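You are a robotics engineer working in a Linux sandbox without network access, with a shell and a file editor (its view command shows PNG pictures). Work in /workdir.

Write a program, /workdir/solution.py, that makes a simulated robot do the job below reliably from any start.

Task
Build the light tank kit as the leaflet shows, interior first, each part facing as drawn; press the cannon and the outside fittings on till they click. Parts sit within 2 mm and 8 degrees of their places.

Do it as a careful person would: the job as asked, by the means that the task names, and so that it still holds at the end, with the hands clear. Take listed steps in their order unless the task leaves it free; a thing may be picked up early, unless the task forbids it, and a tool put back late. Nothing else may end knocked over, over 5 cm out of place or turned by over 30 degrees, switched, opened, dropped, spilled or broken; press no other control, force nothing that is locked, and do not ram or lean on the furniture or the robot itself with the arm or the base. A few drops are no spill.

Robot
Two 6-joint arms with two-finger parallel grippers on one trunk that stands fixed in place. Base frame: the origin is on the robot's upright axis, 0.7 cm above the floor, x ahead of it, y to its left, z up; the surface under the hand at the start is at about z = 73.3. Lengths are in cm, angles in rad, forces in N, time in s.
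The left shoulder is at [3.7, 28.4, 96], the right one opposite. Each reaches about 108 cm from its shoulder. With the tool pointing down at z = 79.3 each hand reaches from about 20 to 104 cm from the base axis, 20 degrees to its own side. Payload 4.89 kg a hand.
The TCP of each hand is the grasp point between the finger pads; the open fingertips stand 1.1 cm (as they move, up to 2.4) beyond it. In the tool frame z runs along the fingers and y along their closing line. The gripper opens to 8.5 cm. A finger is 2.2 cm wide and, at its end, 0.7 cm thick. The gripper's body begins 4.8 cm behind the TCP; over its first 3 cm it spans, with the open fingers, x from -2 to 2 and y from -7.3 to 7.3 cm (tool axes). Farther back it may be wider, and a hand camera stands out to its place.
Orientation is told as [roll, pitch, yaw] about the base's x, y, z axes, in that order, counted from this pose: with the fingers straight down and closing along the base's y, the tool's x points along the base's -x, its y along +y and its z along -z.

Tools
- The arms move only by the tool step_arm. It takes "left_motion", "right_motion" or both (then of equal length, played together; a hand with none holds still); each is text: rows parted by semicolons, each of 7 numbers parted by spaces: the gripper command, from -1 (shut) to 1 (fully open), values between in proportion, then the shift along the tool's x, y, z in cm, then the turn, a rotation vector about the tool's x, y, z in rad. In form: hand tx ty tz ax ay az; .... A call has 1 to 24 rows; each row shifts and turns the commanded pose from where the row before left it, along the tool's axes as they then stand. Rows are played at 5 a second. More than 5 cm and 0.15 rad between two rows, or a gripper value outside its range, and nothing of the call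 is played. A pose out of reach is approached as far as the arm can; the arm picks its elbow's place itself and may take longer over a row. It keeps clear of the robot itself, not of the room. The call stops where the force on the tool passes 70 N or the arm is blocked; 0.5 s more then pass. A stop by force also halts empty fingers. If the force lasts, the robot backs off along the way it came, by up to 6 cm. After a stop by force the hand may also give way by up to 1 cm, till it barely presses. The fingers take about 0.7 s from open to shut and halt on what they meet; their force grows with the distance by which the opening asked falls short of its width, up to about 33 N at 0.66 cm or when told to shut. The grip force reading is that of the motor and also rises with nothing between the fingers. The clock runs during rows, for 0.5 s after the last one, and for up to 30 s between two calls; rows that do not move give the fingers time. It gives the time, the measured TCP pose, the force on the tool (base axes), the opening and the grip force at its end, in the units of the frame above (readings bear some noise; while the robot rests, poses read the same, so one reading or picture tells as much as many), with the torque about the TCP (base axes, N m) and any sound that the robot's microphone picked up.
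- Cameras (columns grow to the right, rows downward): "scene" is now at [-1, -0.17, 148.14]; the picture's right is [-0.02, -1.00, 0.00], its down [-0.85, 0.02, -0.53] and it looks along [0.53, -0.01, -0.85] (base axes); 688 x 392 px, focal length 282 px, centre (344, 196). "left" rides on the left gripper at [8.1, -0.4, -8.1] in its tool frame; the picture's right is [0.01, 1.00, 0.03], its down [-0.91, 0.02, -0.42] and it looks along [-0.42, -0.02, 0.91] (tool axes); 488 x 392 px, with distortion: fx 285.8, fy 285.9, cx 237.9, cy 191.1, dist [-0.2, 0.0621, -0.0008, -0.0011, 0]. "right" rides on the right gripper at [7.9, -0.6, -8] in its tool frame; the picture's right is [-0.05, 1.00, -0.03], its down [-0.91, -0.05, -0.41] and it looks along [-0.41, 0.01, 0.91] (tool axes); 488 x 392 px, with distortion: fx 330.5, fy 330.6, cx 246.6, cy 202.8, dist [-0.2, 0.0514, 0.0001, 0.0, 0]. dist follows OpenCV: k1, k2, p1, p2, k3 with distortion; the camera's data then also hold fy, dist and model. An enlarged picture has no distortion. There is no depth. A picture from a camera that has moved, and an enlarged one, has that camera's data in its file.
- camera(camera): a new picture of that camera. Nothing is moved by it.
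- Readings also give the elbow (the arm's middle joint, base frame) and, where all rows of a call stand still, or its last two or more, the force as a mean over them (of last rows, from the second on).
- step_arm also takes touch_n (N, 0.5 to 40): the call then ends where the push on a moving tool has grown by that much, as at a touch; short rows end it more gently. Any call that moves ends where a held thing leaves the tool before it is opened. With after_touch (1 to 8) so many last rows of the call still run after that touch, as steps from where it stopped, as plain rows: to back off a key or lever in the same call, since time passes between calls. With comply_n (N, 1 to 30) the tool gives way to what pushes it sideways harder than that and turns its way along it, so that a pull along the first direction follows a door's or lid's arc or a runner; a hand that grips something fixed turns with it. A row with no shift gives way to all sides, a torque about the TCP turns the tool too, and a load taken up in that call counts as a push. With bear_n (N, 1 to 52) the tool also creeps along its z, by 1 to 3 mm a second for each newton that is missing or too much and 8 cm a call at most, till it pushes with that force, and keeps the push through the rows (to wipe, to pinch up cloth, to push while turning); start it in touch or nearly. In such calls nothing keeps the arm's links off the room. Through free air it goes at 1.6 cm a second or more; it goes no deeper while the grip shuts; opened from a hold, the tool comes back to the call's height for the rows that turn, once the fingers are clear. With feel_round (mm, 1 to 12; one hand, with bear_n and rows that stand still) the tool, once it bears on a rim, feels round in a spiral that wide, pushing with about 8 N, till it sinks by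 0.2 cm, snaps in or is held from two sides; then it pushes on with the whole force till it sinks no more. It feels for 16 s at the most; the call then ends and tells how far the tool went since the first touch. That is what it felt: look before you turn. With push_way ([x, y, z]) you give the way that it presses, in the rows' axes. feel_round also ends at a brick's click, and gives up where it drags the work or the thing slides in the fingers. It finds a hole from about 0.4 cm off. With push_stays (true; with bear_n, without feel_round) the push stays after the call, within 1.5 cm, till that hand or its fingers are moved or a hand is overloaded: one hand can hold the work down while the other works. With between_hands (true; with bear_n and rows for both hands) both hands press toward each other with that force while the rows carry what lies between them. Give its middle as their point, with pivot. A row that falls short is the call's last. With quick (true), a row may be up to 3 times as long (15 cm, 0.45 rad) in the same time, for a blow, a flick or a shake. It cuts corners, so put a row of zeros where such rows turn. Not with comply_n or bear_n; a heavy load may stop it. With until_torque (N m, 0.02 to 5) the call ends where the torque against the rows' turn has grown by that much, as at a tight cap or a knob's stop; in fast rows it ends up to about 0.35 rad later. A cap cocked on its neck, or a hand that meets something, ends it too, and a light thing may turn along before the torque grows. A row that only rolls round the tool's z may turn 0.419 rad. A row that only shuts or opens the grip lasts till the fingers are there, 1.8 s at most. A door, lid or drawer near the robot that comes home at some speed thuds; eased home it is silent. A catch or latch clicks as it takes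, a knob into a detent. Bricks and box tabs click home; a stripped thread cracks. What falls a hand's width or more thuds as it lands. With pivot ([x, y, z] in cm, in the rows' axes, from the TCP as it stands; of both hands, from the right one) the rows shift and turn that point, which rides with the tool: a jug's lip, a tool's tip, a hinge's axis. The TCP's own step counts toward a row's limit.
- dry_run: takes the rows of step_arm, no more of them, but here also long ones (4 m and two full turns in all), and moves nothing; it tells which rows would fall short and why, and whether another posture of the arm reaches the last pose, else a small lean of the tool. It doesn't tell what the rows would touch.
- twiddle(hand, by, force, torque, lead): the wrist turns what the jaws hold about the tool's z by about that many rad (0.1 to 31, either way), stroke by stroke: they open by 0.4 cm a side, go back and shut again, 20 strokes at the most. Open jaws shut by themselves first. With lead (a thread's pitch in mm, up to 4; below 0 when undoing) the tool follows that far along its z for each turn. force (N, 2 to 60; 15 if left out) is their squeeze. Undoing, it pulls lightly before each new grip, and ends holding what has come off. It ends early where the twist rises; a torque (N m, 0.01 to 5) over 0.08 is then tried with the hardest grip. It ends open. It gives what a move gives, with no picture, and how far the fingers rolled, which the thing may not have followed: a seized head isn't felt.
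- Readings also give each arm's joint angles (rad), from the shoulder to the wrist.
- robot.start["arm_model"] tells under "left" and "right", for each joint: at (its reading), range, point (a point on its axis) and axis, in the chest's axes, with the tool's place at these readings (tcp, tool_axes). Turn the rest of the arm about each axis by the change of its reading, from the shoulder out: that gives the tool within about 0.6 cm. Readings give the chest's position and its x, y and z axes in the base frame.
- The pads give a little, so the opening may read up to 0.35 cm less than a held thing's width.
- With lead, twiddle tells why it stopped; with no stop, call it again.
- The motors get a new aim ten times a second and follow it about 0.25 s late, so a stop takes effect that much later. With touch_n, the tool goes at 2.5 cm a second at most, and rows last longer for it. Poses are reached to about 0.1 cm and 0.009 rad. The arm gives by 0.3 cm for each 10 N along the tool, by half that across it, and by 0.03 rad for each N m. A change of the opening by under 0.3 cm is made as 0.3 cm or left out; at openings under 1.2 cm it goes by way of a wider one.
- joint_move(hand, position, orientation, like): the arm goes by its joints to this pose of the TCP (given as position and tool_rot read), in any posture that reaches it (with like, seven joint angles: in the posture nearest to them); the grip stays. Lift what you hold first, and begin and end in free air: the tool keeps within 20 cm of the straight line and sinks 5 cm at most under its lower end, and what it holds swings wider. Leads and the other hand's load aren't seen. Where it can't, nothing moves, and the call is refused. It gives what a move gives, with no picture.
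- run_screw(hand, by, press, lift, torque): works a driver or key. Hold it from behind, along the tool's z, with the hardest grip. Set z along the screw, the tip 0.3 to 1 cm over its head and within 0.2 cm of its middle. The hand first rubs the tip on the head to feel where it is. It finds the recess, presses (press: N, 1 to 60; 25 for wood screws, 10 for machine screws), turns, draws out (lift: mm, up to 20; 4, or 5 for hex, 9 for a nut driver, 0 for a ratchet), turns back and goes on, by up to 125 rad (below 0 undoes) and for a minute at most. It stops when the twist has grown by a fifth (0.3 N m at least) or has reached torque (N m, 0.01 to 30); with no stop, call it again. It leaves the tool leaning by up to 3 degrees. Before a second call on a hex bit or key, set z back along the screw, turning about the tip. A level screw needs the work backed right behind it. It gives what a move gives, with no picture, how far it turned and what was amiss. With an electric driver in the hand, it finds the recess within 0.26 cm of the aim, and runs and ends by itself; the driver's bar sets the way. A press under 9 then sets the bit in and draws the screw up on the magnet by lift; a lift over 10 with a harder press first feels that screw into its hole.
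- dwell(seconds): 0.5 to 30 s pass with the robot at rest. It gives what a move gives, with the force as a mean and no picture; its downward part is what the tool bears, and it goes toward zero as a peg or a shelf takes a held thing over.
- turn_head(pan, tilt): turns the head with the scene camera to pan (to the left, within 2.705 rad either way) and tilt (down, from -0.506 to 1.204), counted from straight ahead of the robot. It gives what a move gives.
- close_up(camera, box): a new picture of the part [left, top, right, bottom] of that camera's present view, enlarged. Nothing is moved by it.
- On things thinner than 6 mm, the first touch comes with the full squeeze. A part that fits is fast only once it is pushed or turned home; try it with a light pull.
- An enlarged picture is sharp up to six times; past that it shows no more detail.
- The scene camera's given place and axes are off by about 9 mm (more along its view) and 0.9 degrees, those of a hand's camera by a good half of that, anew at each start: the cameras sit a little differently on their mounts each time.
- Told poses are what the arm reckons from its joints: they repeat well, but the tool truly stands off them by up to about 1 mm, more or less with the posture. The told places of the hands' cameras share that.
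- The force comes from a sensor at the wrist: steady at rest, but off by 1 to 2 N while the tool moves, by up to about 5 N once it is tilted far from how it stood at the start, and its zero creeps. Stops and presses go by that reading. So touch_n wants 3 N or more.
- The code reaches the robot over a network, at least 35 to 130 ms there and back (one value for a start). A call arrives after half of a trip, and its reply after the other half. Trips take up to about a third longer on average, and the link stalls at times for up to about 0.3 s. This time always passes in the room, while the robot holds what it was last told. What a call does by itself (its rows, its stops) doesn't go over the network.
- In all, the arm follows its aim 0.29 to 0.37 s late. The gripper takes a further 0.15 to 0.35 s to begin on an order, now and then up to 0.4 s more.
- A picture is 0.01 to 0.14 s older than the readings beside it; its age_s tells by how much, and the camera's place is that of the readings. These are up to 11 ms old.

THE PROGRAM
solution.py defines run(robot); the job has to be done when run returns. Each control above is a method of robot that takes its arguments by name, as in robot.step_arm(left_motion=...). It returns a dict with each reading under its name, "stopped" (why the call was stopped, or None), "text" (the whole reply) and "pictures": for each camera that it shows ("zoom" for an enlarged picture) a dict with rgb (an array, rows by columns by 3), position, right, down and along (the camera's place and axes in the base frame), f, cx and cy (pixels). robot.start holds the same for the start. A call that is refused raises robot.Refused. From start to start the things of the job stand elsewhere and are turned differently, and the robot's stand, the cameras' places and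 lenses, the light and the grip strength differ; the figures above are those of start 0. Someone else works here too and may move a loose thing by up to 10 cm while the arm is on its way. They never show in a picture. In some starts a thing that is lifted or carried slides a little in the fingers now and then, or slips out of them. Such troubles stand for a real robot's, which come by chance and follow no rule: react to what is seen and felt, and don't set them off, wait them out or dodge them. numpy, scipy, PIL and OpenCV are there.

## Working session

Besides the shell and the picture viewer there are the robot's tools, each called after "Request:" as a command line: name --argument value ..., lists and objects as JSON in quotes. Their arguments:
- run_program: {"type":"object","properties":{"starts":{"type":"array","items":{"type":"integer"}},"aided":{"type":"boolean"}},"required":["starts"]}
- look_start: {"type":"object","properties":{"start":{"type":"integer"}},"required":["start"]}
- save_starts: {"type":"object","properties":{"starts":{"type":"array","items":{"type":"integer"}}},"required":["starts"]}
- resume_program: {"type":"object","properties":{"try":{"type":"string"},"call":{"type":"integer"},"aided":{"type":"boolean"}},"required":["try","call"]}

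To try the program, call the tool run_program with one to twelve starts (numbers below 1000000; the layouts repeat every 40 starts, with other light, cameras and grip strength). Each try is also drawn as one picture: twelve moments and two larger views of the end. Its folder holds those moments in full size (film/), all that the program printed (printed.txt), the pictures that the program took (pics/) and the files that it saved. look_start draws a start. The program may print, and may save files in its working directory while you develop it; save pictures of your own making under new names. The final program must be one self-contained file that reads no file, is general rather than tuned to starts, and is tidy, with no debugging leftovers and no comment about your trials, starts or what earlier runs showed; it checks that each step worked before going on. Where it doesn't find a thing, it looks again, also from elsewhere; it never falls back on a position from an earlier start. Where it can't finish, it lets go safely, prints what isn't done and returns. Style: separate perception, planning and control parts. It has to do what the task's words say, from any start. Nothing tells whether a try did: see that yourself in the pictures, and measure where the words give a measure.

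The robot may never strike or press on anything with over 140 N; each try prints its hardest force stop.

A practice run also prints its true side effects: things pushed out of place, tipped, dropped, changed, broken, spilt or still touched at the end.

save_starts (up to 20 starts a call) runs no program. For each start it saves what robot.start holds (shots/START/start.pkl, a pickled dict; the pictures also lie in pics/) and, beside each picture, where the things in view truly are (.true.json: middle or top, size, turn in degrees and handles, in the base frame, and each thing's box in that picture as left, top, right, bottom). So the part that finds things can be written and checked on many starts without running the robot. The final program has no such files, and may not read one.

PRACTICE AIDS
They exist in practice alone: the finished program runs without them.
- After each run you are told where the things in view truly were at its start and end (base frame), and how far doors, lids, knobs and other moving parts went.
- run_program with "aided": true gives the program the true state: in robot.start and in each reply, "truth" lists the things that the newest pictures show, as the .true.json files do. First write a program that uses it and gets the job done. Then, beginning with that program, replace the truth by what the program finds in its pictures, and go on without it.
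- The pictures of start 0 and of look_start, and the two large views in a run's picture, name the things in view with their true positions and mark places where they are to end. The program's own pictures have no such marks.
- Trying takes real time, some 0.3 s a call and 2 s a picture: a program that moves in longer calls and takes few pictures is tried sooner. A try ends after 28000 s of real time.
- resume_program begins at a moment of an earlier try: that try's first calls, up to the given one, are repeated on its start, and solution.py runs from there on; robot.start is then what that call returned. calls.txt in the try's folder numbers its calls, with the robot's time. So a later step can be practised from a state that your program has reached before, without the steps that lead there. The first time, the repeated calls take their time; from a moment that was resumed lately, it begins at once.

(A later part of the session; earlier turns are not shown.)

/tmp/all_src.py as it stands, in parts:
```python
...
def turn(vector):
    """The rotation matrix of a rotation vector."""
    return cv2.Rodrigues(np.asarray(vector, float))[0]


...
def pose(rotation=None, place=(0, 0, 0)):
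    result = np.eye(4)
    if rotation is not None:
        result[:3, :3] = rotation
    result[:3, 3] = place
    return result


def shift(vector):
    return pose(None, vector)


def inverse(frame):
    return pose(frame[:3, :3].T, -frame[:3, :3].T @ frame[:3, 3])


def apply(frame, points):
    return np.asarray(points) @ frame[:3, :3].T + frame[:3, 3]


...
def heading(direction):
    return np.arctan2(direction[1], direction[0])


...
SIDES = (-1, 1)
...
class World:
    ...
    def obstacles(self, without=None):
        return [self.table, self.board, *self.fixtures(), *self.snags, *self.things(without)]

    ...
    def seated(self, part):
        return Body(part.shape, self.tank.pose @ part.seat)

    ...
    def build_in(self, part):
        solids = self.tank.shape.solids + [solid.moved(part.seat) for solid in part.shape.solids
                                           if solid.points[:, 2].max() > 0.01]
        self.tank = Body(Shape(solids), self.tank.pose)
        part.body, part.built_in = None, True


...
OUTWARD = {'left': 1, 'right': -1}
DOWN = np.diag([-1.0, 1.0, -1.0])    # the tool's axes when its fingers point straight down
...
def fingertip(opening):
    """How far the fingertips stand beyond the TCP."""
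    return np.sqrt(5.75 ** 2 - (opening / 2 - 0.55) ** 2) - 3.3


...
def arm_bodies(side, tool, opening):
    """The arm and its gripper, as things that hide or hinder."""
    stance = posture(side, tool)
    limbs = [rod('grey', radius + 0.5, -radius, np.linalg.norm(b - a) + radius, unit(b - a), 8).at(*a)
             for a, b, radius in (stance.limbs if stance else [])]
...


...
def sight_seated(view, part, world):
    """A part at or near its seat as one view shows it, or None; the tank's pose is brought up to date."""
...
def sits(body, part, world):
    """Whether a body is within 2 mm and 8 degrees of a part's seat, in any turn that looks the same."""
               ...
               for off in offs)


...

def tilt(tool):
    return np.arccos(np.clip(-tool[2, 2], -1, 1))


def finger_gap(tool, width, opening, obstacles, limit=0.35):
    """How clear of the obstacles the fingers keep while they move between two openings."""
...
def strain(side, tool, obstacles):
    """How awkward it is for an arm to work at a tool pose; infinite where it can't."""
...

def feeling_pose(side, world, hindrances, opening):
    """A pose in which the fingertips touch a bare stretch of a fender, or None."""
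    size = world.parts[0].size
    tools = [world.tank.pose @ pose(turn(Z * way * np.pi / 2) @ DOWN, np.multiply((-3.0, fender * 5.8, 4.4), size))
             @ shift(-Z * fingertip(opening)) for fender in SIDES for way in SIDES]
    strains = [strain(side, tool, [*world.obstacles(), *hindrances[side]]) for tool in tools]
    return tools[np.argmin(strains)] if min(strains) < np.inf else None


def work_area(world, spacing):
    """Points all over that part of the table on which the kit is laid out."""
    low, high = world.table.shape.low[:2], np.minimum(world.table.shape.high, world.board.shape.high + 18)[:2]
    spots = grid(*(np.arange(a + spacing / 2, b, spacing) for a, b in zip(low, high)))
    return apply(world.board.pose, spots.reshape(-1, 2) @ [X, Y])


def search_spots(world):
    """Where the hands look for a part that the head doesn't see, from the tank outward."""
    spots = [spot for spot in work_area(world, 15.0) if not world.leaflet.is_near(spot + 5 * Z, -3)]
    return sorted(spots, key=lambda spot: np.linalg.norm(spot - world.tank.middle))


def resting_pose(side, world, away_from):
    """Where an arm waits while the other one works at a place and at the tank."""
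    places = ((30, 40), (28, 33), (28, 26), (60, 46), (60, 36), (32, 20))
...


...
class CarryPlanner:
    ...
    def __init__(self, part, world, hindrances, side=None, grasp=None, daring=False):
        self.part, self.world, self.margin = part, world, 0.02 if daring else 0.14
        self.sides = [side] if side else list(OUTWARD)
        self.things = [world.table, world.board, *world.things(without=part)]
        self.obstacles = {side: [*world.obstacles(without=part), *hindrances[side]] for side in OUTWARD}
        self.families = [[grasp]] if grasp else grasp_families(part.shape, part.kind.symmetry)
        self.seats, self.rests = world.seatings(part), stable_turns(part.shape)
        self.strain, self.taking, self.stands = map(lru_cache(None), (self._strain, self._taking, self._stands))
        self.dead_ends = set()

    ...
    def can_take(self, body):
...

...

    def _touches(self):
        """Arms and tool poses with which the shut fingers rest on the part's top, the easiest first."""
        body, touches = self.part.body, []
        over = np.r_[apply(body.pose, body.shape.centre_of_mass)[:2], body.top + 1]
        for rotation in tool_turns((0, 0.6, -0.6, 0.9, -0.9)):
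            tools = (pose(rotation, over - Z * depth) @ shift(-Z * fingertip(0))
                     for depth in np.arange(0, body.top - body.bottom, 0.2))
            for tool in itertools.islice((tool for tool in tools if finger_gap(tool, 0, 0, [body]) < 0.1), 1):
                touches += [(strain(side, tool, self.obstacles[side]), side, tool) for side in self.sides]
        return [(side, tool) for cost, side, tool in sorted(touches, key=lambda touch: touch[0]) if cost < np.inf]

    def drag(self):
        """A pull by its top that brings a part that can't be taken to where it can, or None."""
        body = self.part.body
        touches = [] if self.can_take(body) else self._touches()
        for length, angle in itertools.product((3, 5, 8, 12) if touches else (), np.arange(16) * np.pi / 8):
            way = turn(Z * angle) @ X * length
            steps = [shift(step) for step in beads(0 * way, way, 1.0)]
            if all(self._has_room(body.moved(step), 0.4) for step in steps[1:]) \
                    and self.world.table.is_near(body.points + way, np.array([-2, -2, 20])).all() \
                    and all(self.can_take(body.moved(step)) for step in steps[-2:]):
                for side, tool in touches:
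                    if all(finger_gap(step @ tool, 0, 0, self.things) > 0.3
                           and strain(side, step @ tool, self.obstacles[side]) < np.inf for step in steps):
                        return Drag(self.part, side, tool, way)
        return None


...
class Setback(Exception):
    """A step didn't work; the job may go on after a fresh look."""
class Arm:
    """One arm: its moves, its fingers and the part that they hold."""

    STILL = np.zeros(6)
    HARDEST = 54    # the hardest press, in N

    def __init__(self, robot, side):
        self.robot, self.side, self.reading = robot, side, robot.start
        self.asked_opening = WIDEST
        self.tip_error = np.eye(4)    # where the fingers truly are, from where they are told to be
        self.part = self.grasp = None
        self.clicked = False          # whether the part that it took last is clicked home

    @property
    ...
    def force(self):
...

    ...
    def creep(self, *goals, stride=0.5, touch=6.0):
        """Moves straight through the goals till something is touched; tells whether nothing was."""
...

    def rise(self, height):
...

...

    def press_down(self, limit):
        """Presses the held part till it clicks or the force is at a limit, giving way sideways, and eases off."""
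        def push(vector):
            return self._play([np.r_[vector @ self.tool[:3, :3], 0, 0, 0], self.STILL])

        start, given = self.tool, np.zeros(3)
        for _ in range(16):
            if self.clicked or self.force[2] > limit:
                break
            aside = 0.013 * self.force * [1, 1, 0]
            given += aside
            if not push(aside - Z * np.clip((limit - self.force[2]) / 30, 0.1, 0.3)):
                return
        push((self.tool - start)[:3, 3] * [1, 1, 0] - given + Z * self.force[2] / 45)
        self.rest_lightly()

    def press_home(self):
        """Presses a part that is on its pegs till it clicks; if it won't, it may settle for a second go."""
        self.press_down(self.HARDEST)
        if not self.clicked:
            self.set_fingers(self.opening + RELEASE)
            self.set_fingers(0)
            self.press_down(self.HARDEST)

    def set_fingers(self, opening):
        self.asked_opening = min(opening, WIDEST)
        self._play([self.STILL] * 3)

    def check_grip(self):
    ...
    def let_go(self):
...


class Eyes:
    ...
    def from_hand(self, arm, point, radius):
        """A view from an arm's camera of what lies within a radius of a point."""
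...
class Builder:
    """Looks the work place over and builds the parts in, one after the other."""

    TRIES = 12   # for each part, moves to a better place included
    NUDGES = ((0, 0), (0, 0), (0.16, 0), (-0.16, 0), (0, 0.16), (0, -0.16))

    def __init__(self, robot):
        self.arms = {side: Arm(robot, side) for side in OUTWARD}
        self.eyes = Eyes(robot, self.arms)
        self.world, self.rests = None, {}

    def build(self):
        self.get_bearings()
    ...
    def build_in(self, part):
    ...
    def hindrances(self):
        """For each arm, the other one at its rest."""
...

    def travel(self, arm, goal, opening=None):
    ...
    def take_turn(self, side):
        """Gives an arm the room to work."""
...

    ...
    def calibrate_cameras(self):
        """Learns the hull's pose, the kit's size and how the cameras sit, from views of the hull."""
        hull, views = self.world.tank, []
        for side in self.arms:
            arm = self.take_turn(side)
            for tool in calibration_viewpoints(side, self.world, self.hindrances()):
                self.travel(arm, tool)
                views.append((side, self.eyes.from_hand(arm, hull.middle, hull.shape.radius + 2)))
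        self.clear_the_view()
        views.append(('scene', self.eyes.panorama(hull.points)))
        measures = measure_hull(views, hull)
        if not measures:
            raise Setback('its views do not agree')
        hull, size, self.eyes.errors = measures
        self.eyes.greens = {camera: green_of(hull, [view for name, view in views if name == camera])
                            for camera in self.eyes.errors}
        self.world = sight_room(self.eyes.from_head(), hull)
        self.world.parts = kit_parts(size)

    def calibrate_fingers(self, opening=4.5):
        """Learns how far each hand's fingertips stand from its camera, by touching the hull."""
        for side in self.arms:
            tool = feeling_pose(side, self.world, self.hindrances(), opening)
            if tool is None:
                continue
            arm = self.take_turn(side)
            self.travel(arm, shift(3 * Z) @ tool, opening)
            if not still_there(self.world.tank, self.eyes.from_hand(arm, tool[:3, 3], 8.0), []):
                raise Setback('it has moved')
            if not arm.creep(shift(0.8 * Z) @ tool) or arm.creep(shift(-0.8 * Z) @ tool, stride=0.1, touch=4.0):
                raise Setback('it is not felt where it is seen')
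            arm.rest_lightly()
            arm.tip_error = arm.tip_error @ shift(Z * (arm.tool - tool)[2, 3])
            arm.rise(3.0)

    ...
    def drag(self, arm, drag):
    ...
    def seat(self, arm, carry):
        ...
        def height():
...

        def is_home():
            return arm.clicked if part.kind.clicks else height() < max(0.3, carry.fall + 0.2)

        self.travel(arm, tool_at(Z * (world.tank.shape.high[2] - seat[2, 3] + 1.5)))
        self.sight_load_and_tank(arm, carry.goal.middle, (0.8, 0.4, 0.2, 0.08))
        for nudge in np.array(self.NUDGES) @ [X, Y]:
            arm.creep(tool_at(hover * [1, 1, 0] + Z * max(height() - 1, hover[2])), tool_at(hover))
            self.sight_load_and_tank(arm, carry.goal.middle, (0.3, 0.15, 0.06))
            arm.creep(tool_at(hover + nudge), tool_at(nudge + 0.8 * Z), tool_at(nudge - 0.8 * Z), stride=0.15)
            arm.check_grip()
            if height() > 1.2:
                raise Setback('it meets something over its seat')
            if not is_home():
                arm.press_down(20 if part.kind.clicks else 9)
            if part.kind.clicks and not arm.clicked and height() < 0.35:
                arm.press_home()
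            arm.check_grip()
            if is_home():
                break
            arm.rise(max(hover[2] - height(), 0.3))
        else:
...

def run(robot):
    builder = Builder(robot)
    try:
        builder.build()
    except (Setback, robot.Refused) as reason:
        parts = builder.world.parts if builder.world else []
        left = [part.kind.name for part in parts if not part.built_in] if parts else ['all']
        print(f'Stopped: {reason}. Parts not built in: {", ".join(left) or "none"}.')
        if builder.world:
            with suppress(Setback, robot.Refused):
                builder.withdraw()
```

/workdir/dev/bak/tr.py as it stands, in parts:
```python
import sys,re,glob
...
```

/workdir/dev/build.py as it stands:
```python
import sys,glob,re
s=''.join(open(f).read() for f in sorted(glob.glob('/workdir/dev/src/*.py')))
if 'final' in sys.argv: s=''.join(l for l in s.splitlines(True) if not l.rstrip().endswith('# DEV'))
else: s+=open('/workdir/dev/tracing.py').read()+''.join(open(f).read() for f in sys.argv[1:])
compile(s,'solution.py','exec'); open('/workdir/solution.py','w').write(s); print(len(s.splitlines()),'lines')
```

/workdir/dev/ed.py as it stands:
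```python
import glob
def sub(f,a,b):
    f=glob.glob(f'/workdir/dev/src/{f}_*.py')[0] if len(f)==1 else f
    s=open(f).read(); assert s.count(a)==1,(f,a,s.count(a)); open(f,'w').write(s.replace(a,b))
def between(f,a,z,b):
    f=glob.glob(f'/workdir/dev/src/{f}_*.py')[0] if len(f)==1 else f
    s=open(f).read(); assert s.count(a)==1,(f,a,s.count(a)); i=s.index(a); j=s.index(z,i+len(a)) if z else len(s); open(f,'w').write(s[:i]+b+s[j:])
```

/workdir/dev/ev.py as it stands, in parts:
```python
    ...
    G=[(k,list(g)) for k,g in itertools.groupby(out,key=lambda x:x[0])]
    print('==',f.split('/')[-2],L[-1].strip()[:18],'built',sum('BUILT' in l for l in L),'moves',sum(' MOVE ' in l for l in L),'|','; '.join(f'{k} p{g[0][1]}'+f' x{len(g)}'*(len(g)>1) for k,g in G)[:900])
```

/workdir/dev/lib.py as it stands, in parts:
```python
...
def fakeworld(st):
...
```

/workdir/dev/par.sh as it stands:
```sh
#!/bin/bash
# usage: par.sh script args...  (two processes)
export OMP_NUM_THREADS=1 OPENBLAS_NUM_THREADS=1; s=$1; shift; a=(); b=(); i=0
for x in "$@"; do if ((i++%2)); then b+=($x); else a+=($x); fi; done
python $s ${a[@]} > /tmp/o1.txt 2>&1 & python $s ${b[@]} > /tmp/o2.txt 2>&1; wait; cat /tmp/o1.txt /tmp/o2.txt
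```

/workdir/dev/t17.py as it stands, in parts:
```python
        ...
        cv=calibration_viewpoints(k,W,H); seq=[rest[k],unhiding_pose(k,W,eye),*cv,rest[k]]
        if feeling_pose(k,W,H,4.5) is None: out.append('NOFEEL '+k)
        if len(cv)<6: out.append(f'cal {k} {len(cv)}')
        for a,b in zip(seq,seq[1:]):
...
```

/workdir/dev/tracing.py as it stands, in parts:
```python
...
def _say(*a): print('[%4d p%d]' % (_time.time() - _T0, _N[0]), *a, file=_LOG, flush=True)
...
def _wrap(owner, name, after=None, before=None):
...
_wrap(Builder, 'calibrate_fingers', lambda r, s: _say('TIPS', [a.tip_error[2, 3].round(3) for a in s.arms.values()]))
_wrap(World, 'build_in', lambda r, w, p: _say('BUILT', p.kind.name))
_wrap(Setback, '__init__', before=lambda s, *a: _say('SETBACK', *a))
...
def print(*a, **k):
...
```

```bash
cd /workdir/dev && cat > e9.py <<'EOF'
from ed import *
between('i',"def feeling_pose(","def work_area",'''def touching_pose(side, world, hindrances, point, opening):
    """A pose in which the fingertips, one behind the other, touch a point in the hull's frame; or None."""
    tools = [world.tank.pose @ pose(turn(Z * way * np.pi / 2) @ DOWN, point) @ shift(-Z * fingertip(opening))
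             for way in SIDES]
    strains = [strain(side, tool, [*world.obstacles(), *hindrances[side]]) for tool in tools]
    return tools[np.argmin(strains)] if min(strains) < np.inf else None


''')
sub('l','''        for side in self.arms:
            tool = feeling_pose(side, self.world, self.hindrances(), opening)
            if tool is None:
''','''        fenders = [np.multiply((-3.0, way * 5.8, 4.4), self.world.parts[0].size) for way in SIDES]
        for side in self.arms:
            tools = (touching_pose(side, self.world, self.hindrances(), point, opening) for point in fenders)
            tool = next((tool for tool in tools if tool is not None), None)
            if tool is None:
''')
sub('l',"by touching the hull.","by touching a fender.")
between('k',"    def press_down(self, limit):","        def push(",'''    def press_down(self, limit, depth):
        """Presses till a click, a force limit or a depth, giving way sideways, and eases off."""
''')
sub('k',"if self.clicked or self.force[2] > limit:","if self.clicked or self.force[2] > limit or (start - self.tool)[2, 3] > depth:")
between('k',"    def press_home(self):","    def set_fingers","")
sub('k',"    HARDEST = 54    # the hardest press, in N\n","")
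sub('k',"# whether the part that it took last is clicked home","# whether the part that it handled last is clicked home")
sub('l',"    NUDGES =","    HARDEST = 54    # the hardest press, in N\n    NUDGES =")
sub('l','''        def is_home():
            return arm.clicked if part.kind.clicks else height() < max(0.3, carry.fall + 0.2)
''','''        def is_on_pegs():
            return arm.clicked or height() < max(0.35 if part.kind.clicks else 0.3, carry.fall + 0.2)
''')
between('l',"            if not is_home():","def run(",'''            if not is_on_pegs():
                arm.press_down(9, depth=height())
                arm.check_grip()
            if is_on_pegs():
                break
            arm.rise(max(hover[2] - height(), 0.3))
        else:
            raise Setback('it does not go onto its pegs')
        if part.kind.clicks:
            arm.press_down(self.HARDEST, depth=0.3)
        arm.let_go()
        arm.rise(6.0)
        seen = sight_seated(self.eyes.from_hand(arm, carry.goal.middle, 7.0), part, world)
        part.body = seen or world.seated(part)
        if (arm.clicked or self.press_on(part, arm)) if part.kind.clicks else sits(seen, part, world):
            world.build_in(part)

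    def press_on(self, part, nearest):
        """Presses on top of a part at its seat with shut fingers; tells whether it clicks."""
        top = apply(part.seat, Z * part.shape.high[2])
        for side in (nearest.side, self.other(nearest.side).side):
            tool = touching_pose(side, self.world, self.hindrances(), top, 0)
            if tool is None:
                continue
            arm = self.take_turn(side)
            arm.clicked = False
            arm.set_fingers(0)
            self.travel(arm, shift(3 * Z) @ tool)
            if arm.creep(shift(0.8 * Z) @ tool) and not arm.creep(shift(-0.8 * Z) @ tool, stride=0.15):
                arm.press_down(9, depth=0.8)
                if abs(arm.tool - tool)[2, 3] < 0.4:
                    arm.press_down(self.HARDEST, depth=0.5)
            arm.rise(4.0)
            return arm.clicked
        return False


''')
sub('t17.py',"        if feeling_pose(k,W,H,4.5) is None: out.append('NOFEEL '+k)\n","")
EOF
python e9.py; cat > t38.py <<'EOF'
from lib import *
other={'left':'right','right':'left'}; G={}
for st in range(40):
    W=fakeworld(st); rest={k:resting_pose(k,W,W.tank.middle) for k in OUTWARD}; H={k:arm_bodies(other[k],rest[other[k]],8.5) for k in OUTWARD}
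    for p in W.parts:
        if p.kind.clicks:
            p.body=W.seated(p); T=[touching_pose(k,W,H,apply(p.seat,Z*p.shape.high[2]),0) for k in OUTWARD]; T=[t for t in T if t is not None]
            if not T: print(st,p.kind.name,'none')
            else: G[p.kind.name]=min(G.get(p.kind.name,9),finger_gap(T[0],0,0,[W.tank],2))
        W.build_in(p)
print({k:round(float(v),2) for k,v in G.items()})
EOF
python t38.py; grep -h -A400 "CARRY \(cannon\)" ../runs/020_start1[349]/trace.txt | grep -B1 -A1 "snap" | cut -c1-110 | head -30; python - <<'EOF'
# first-touch height above the final height, and click force, per click part
import re,glob,collections
D=collections.defaultdict(list)
for f in sorted(glob.glob('/workdir/runs/0[12][80]_*/trace.txt')):
    for l in open(f):
        m=re.search(r'CARRY ([a-z ]+) (left|right)',l)
        if m: cur=m[1]; F=0
        m=re.search(r'\[\s*(\S+)\s+(\S+)\s+([\d.]+)\s*\] \[(\S+), (\S+), (\S+)\]',l)
        if m and 'changed by' in l: z0=float(m[3]); F=0
        elif m and 'snap' in l: D[cur].append((round(z0-float(m[3]),2),round(F)))
        elif m: F=float(m[6])
for k,v in D.items(): print(k,sorted(x[0] for x in v),max(x[1] for x in v))
EOF
```

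```text
9 drum none
35 crate none
{'cannon': 0.4, 'searchlight': 1.39, 'cupola': 0.92, 'hatch': 0.51, 'crate': -0.08, 'drum': 0.6}
[1029 p128]       left push   [75.6  -5.07 85.16] [-0.7, -0.3, 10.3] 2.72
[1033 p128]       left push  snap [75.57 -5.1  85.11] [0.2, -0.6, 13.8] 2.72
[1037 p128]       left push   [75.58 -5.1  85.11] [-0.8, -0.3, 9.7] 2.72
--
[1152 p137]       left push   [73.83 -2.04 87.57] [-1.8, 0.5, 8.8] 1.44
[1158 p137]       left push  snap [73.83 -2.05 87.27] [0.7, 0.0, 8.9] 1.44
[1164 p137]       left push   [73.85 -2.05 87.27] [-1.0, -0.1, 5.5] 1.44
--
[1232 p143]       left push   [76.95  0.56 87.16] [-1.9, 1.4, 16.8] 2.81
[1236 p143]       left push  snap [76.92  0.6  87.09] [-1.2, 1.0, 17.0] 2.81
[1240 p143]       left push   [76.94  0.59 87.1 ] [-1.2, -0.2, 10.0] 2.81
--
[1282 p149]   tank 0.52 [-0.02  0.01 -0.03] [ 0. -0. -0.]deg
[1290 p149]       left  stopped in row 12 (left hand): changed by as much as was asked; the comma snap [78.31 
[1290 p149]   let go at [ 0.02 -0.01 -0.  ] [  0.6  -0.1 149.8]deg 2.16
--
[1395 p158]       left push   [81.81 -0.57 82.84] [-0.9, -0.2, 5.3] 4.67
[1399 p158]       left push  snap [81.8  -0.62 82.38] [-1.8, -1.7, 3.9] 4.67
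[1403 p158]       left push   [81.8  -0.62 82.38] [-2.7, 0.1, 4.3] 4.67
--
[1499 p164]       left push   [69.31 -0.57 82.48] [-1.1, -0.1, 19.9] 4.67
[1503 p164]       left push  snap [69.29 -0.55 82.41] [-1.9, 2.9, 24.5] 4.67
[1507 p164]       left push   [69.3  -0.55 82.42] [-2.6, 1.9, 14.9] 4.67
--
[1662 p180]   tank 0.69 [0.01 0.03 0.03] [ 0.2 -0.2 -0.1]deg
[1669 p180]       left  stopped in row 13 (left hand): changed by as much as was asked; the comma snap [82.04 
[1669 p180]   let go at [ 0.04 -0.03  0.03] [ 0.   0.3 -0.3]deg 3.76
--
[1752 p191]   tank 0.48 [-0.02 -0.05  0.03] [ 0.1  0.1 -0.2]deg
[1758 p191]       left  stopped in row 13 (left hand): changed by as much as was asked; the comma snap [69.31 
cannon [0.11, 0.13, 0.13, 0.13, 0.14, 0.16, 0.17, 0.18, 0.21, 0.23] 27
searchlight [0.12, 0.12, 0.35, 0.42, 0.47, 0.48, 0.51] 19
cupola [0.11, 0.12, 0.14, 0.14, 0.15, 0.15, 0.16, 0.16, 0.43, 0.61] 41
hatch [0.11, 0.11, 0.12, 0.12, 0.13, 0.14, 0.14] 38
crate [0.09, 0.1, 0.1, 0.11, 0.11, 0.11, 0.12, 0.13, 0.13, 0.13, 0.14, 0.15, 0.15, 0.16, 0.16, 0.17, 0.41, 0.45, 0.47, 0.59] 42
drum [0.09, 0.12, 0.13, 0.13, 0.13, 0.13, 0.13, 0.14, 0.14, 0.15, 0.15, 0.4, 0.41, 0.44] 43
```

```bash
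cd /workdir/dev && cat > e10.py <<'EOF'
from ed import *
between('i',"def touching_pose(","def work_area",'''def feeling_pose(side, world, hindrances, opening):
    """A pose in which the fingertips touch a bare stretch of a fender, or None."""
    size = world.parts[0].size
    tools = [world.tank.pose @ pose(turn(Z * way * np.pi / 2) @ DOWN, np.multiply((-3.0, fender * 5.8, 4.4), size))
             @ shift(-Z * fingertip(opening)) for fender in SIDES for way in SIDES]
    strains = [strain(side, tool, [*world.obstacles(), *hindrances[side]]) for tool in tools]
    return tools[np.argmin(strains)] if min(strains) < np.inf else None


def touching_poses(part, point, world, hindrances):
    """Arms and poses with which the shut fingers rest on a part's top, over a point; the best first."""
    body, things, options = part.body, [world.table, world.board, *world.things(without=part)], []
    for yaw, (lean, aside) in itertools.product(np.arange(12) * np.pi / 6, TOUCHES):
        rotation = turn(Z * (heading(body.pose[:3, 0]) + yaw)) @ DOWN @ turn(Y * lean)
        tool = pose(rotation, np.r_[point[:2], body.top]) @ shift((aside, 0, -fingertip(0)))
        for _ in range(3):
            tool = shift(-Z * max(finger_gap(tool, 0, 0, [body], 2.0) - 0.15, 0)) @ tool
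        if finger_gap(tool, 0, 0, things) > 0.3:
            options += [(strain(side, tool, [*world.obstacles(), *hindrances[side]]) + abs(aside) + np.cos(yaw) ** 2,
                         side, tool) for side in OUTWARD]
    return [(side, tool) for cost, side, tool in sorted(options, key=lambda option: option[0]) if cost < np.inf]


''')
sub('i',"\n\n\ndef tilt(tool):",'''
# How the tool leans and stands aside so as to touch with the flat of its fingertips or with their edge.
TOUCHES = ((0, 0), (0, 0.45), (0, -0.45), (0.3, 1.1), (-0.3, -1.1), (0.6, 1.1), (-0.6, -1.1), (0.9, 1.1), (-0.9, -1.1))


def tilt(tool):''')
between('l',"        fenders = [np","            if tool is None:",'''        for side in self.arms:
            tool = feeling_pose(side, self.world, self.hindrances(), opening)
''')
between('j',"    def _touches(self):","    def drag(self):","")
sub('j','''        touches = [] if self.can_take(body) else self._touches()
''','''        if self.can_take(body):
            return None
        touches = touching_poses(self.part, apply(body.pose, body.shape.centre_of_mass), self.world, self.hindrances)
''')
sub('j',"(3, 5, 8, 12) if touches else (), ","(3, 5, 8, 12), ")
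sub('j',"        self.part, self.world, self.margin = part, world, 0.02 if daring else 0.14\n","        self.part, self.world, self.hindrances, self.margin = part, world, hindrances, 0.02 if daring else 0.14\n")
sub('l',"arm.press_down(9, depth=height())","arm.press_down(18 if part.kind.clicks else 9, depth=height() - 0.2)")
sub('l',"self.press_on(part, arm)","self.press_on(part)")
between('l',"    def press_on(","def run(",'''    def press_on(self, part):
        """Presses with shut fingers on top of a part that should be on its pegs; tells whether it clicks."""
        seated = replace(part, body=self.world.seated(part))
        touches = touching_poses(seated, seated.body.pose[:3, 3], self.world, self.hindrances())
        if not touches:
            return False
        side, tool = touches[0]
        arm = self.take_turn(side)
        arm.clicked = False
        arm.set_fingers(0)
        self.travel(arm, shift(3 * Z) @ tool)
        if arm.creep(shift(Z) @ tool) and not arm.creep(shift(-0.8 * Z) @ tool, stride=0.15):
            arm.press_down(18, depth=(arm.tool - tool)[2, 3] - 0.2)
            if abs(arm.tool - tool)[2, 3] < 0.4:
                arm.press_down(self.HARDEST, depth=0.5)
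        arm.rise(4.0)
        return arm.clicked


''')
sub('l','''        part.body = seen or world.seated(part)
        if (arm.clicked or self.press_on(part)) if part.kind.clicks else sits(seen, part, world):
            world.build_in(part)
''','''        part.body = world.seated(part)
        if (arm.clicked or self.press_on(part)) if part.kind.clicks else sits(seen, part, world):
            world.build_in(part)
        elif seen:
            part.body = seen
''')
sub('l','''        seated = replace(part, body=self.world.seated(part))
        touches = touching_poses(seated, seated.body.pose[:3, 3], self.world, self.hindrances())
''','''        touches = touching_poses(part, part.body.pose[:3, 3], self.world, self.hindrances())
''')
EOF
python e10.py; cat > t38.py <<'EOF'
from lib import *
import time
other={'left':'right','right':'left'}; G={}
for st in map(int,sys.argv[1:]):
    W=fakeworld(st); rest={k:resting_pose(k,W,W.tank.middle) for k in OUTWARD}; H={k:arm_bodies(other[k],rest[other[k]],8.5) for k in OUTWARD}
    for p in W.parts:
        if p.kind.clicks:
            p.body=W.seated(p); t=time.time(); T=touching_poses(p,p.body.pose[:3,3],W,H)
            if not T: print(st,p.kind.name,'none')
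            else:
                o=inverse(p.body.pose)@T[0][1]; tip=apply(o,[0,0,fingertip(0)])-Z*p.shape.high[2]
                k=(p.kind.name,'t%.1f y.x %.1f aside %.1f dz %.2f'%(tilt(T[0][1]),abs(o[0,1]),np.hypot(*tip[:2]),abs(tip[2]))); G[k]=G.get(k,0)+1
        W.build_in(p)
for k in sorted(G): print(*k,G[k])
print(time.time()-t)
EOF
./par.sh t38.py 9 35 15 18 0 1 2 3 4 5 6 7; python t32.py 018_start25 174
```

```text
cannon t0.0 y.x 1.0 aside 0.0 dz 0.00 6
crate t0.0 y.x 1.0 aside 0.4 dz 0.00 4
crate t0.0 y.x 1.0 aside 0.5 dz 0.00 8
cupola t0.0 y.x 1.0 aside 0.0 dz 0.00 6
drum t0.0 y.x 1.0 aside 0.0 dz 0.00 11
drum t0.3 y.x 1.0 aside 1.1 dz 0.33 1
hatch t0.0 y.x 1.0 aside 0.0 dz 0.00 6
searchlight t0.0 y.x 1.0 aside 0.0 dz 0.00 6
0.3869314193725586
cannon t0.0 y.x 1.0 aside 0.0 dz 0.00 6
crate t0.0 y.x 1.0 aside 0.4 dz 0.00 2
crate t0.0 y.x 1.0 aside 0.5 dz 0.00 9
crate t0.3 y.x 1.0 aside 1.1 dz 0.33 1
cupola t0.0 y.x 1.0 aside 0.0 dz 0.00 6
drum t0.0 y.x 1.0 aside 0.0 dz 0.00 12
hatch t0.0 y.x 1.0 aside 0.0 dz 0.00 6
searchlight t0.0 y.x 1.0 aside 0.0 dz 0.00 6
0.3937249183654785
5.3s drag right [ 0.295 -0.482 -0.825] [-8.485  8.485  0.   ]
2.0s turret deck right 4.457695133067181 True [72.849  2.246 80.611]
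```

```bash
cd /workdir/dev; python tr.py '020_start36' 'seen2 seat' 12 'xx' | cut -c1-160;  python tr.py '020_start16' 'CARRY hatch' 12 | cut -c1-160; python tr.py '020_start20' 'CARRY searchl' 12 | cut -c1-140; cat > x_top.py <<'EOF'

_pd = Arm.press_down
def _press(self, limit, depth):
    if not (self.part and limit > 30): _pd(self, limit, depth)
Arm.press_down = _press
EOF
python - <<'EOF'
from ed import *
sub('tracing.py',"_wrap(World, 'build_in'","_wrap(_G, 'touching_poses', lambda r, p, *a: _say(' TOUCH', p.kind.name, r and (r[0][0], r[0][1][:3, 3], tilt(r[0][1]).round(2))))\n_wrap(Builder, 'press_on', lambda r, s, p: _say(' TOPPRESS', r))\n_wrap(World, 'build_in'")
sub('ev.py',"|(pop)'","|(pop)|(TOPPRESS False)'")
sub('ev.py',"'moves',","'top',sum('TOPPRESS True' in l for l in L),'moves',")
EOF
python build.py x_top.py
```

```text
== 020_start36 [1777 p184] END
p36 seen2 seat 0.55 [50.8 4.4 76.7] t0; drum 0.56 [57.3 1.7 76.5] t85 | unseen []
p36 CARRY seat right c1.3 t0/0 Y z0.42 w2.76 f0.00 o1.1 SEAT
p37 pre 0.61 [-0.05 0.02 0 ] [-0.1 -0.1 0.1]d
p37 right r11 changed by as [50.74 4.37 77.9 ] [-1.2, 0.2, 0.9] 3.8
p37 SETBACK the fingers did not get hold of it
p45 seen1 grille deck 0.80; nose deck 0.79; cannon 0.80; turret deck 0.76; exhaust deck 0.77; radiator 0.83; engine 0.74; crate 0.79; turret 0.63; crate 0.72; s
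p47 seen2 drum 0.62 [57.3 1.8 76.5] t86; seat 0.62 [50.8 4.5 76.7] t0 | unseen []
p47 CARRY seat right c2.5 t0/0 Y z0.92 w2.76 f0.00 o1.1 SEAT
p48 pre 0.58 [0.03 0.04 0 ] [-0.1 -0.2 0.4]d
p48 held 2.76 [-0.01 0 -0.04] [0 0 0.]d
p49 load 0.67 [0.01 0.02 0 ] [0 0 0.5]d*
p49 tank 0.72 [0.01 0.01 -0.09] [0 -0.2 0 ]d
== 020_start16 [1405 p162] END
p116 CARRY hatch left c3.6 t29/29 X z0.83 w2.19 f0.00 o1.1 MOVE [38.55 10.87 75.3 ]
p117 held 2.15 [-0.05 0 -0.07] [0 0 0.]d
p117 left r19 changed by as [38.81 11.22 77.57] [0.0, 0.1, -0.1] 2.15
p117 let go at [-11.61 10.31 -6.62] [ 0.4 0.1 159.2]d 2.15
p119 seen2 hatch 0.93 [38.4 10.9 75.3] t0 | unseen []
p119 CARRY hatch left c2.0 t0/0 Y z0.30 w2.19 f0.00 o1.1 SEAT
p120 held 2.15 [0.01 0 -0.04] [0 0 0.]d
p121 load 0.69 [-0.04 -0.02 0 ] [0 0 -0.]d*
p122 load 0.68 [0.02 -0.04 0 ] [0 0 0.]d*
p122 left r12 changed by as [53.17 5.42 84.05] [-0.1, -0.2, 1.1] 2.15
p122 left push [53.13 5.4 84.03] [0.5, 0.1, 6.4] 2.15
p122 left push snap [53.15 5.42 83.91] [-1.4, -1.8, 11.8] 2.15
== 020_start20 [1947 p213] END
p118 CARRY searchlight right c7.9 t56/30 X z0.13 w2.12 f0.45 o1.1 MOVE [54.13 -19.67 75.21]
p119 held 2.13 [-0.04 0 0.05] [0 0 0.]d
p119 right push r19 the held thing [52.76 -28.2 82.29] [0.1, 0.5, -0.1] 0.0
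p119 let go at [18.39 14.32 -3.01] [ 27.8 -3. -111.9]d 0.0
p119 SETBACK it has slipped from the fingers
p129 seen2 searchlight 0.73 [58.7 -31.9 74.4] t98 | unseen []
p131 seen4 searchlight 0.72 [58.7 -31.9 74.4] t98 | unseen []
p131 CARRY searchlight right c8.3 t30/60 Z z1.01 w2.02 f0.45 o1.1 MOVE [48.79 -23.2 74.85]
p132 held 1.99 [0.01 0 -0.09] [0 0 0.]d
p132 right push r19 the held thing [53.81 -29.21 81.34] [-1.4, 1.3, -0.4] 0.0
p132 let go at [17.4 13.82 -2.59] [-49.2 126.9 -20.5]d 0.0
p132 SETBACK it has slipped from the fingers
2516 lines
```

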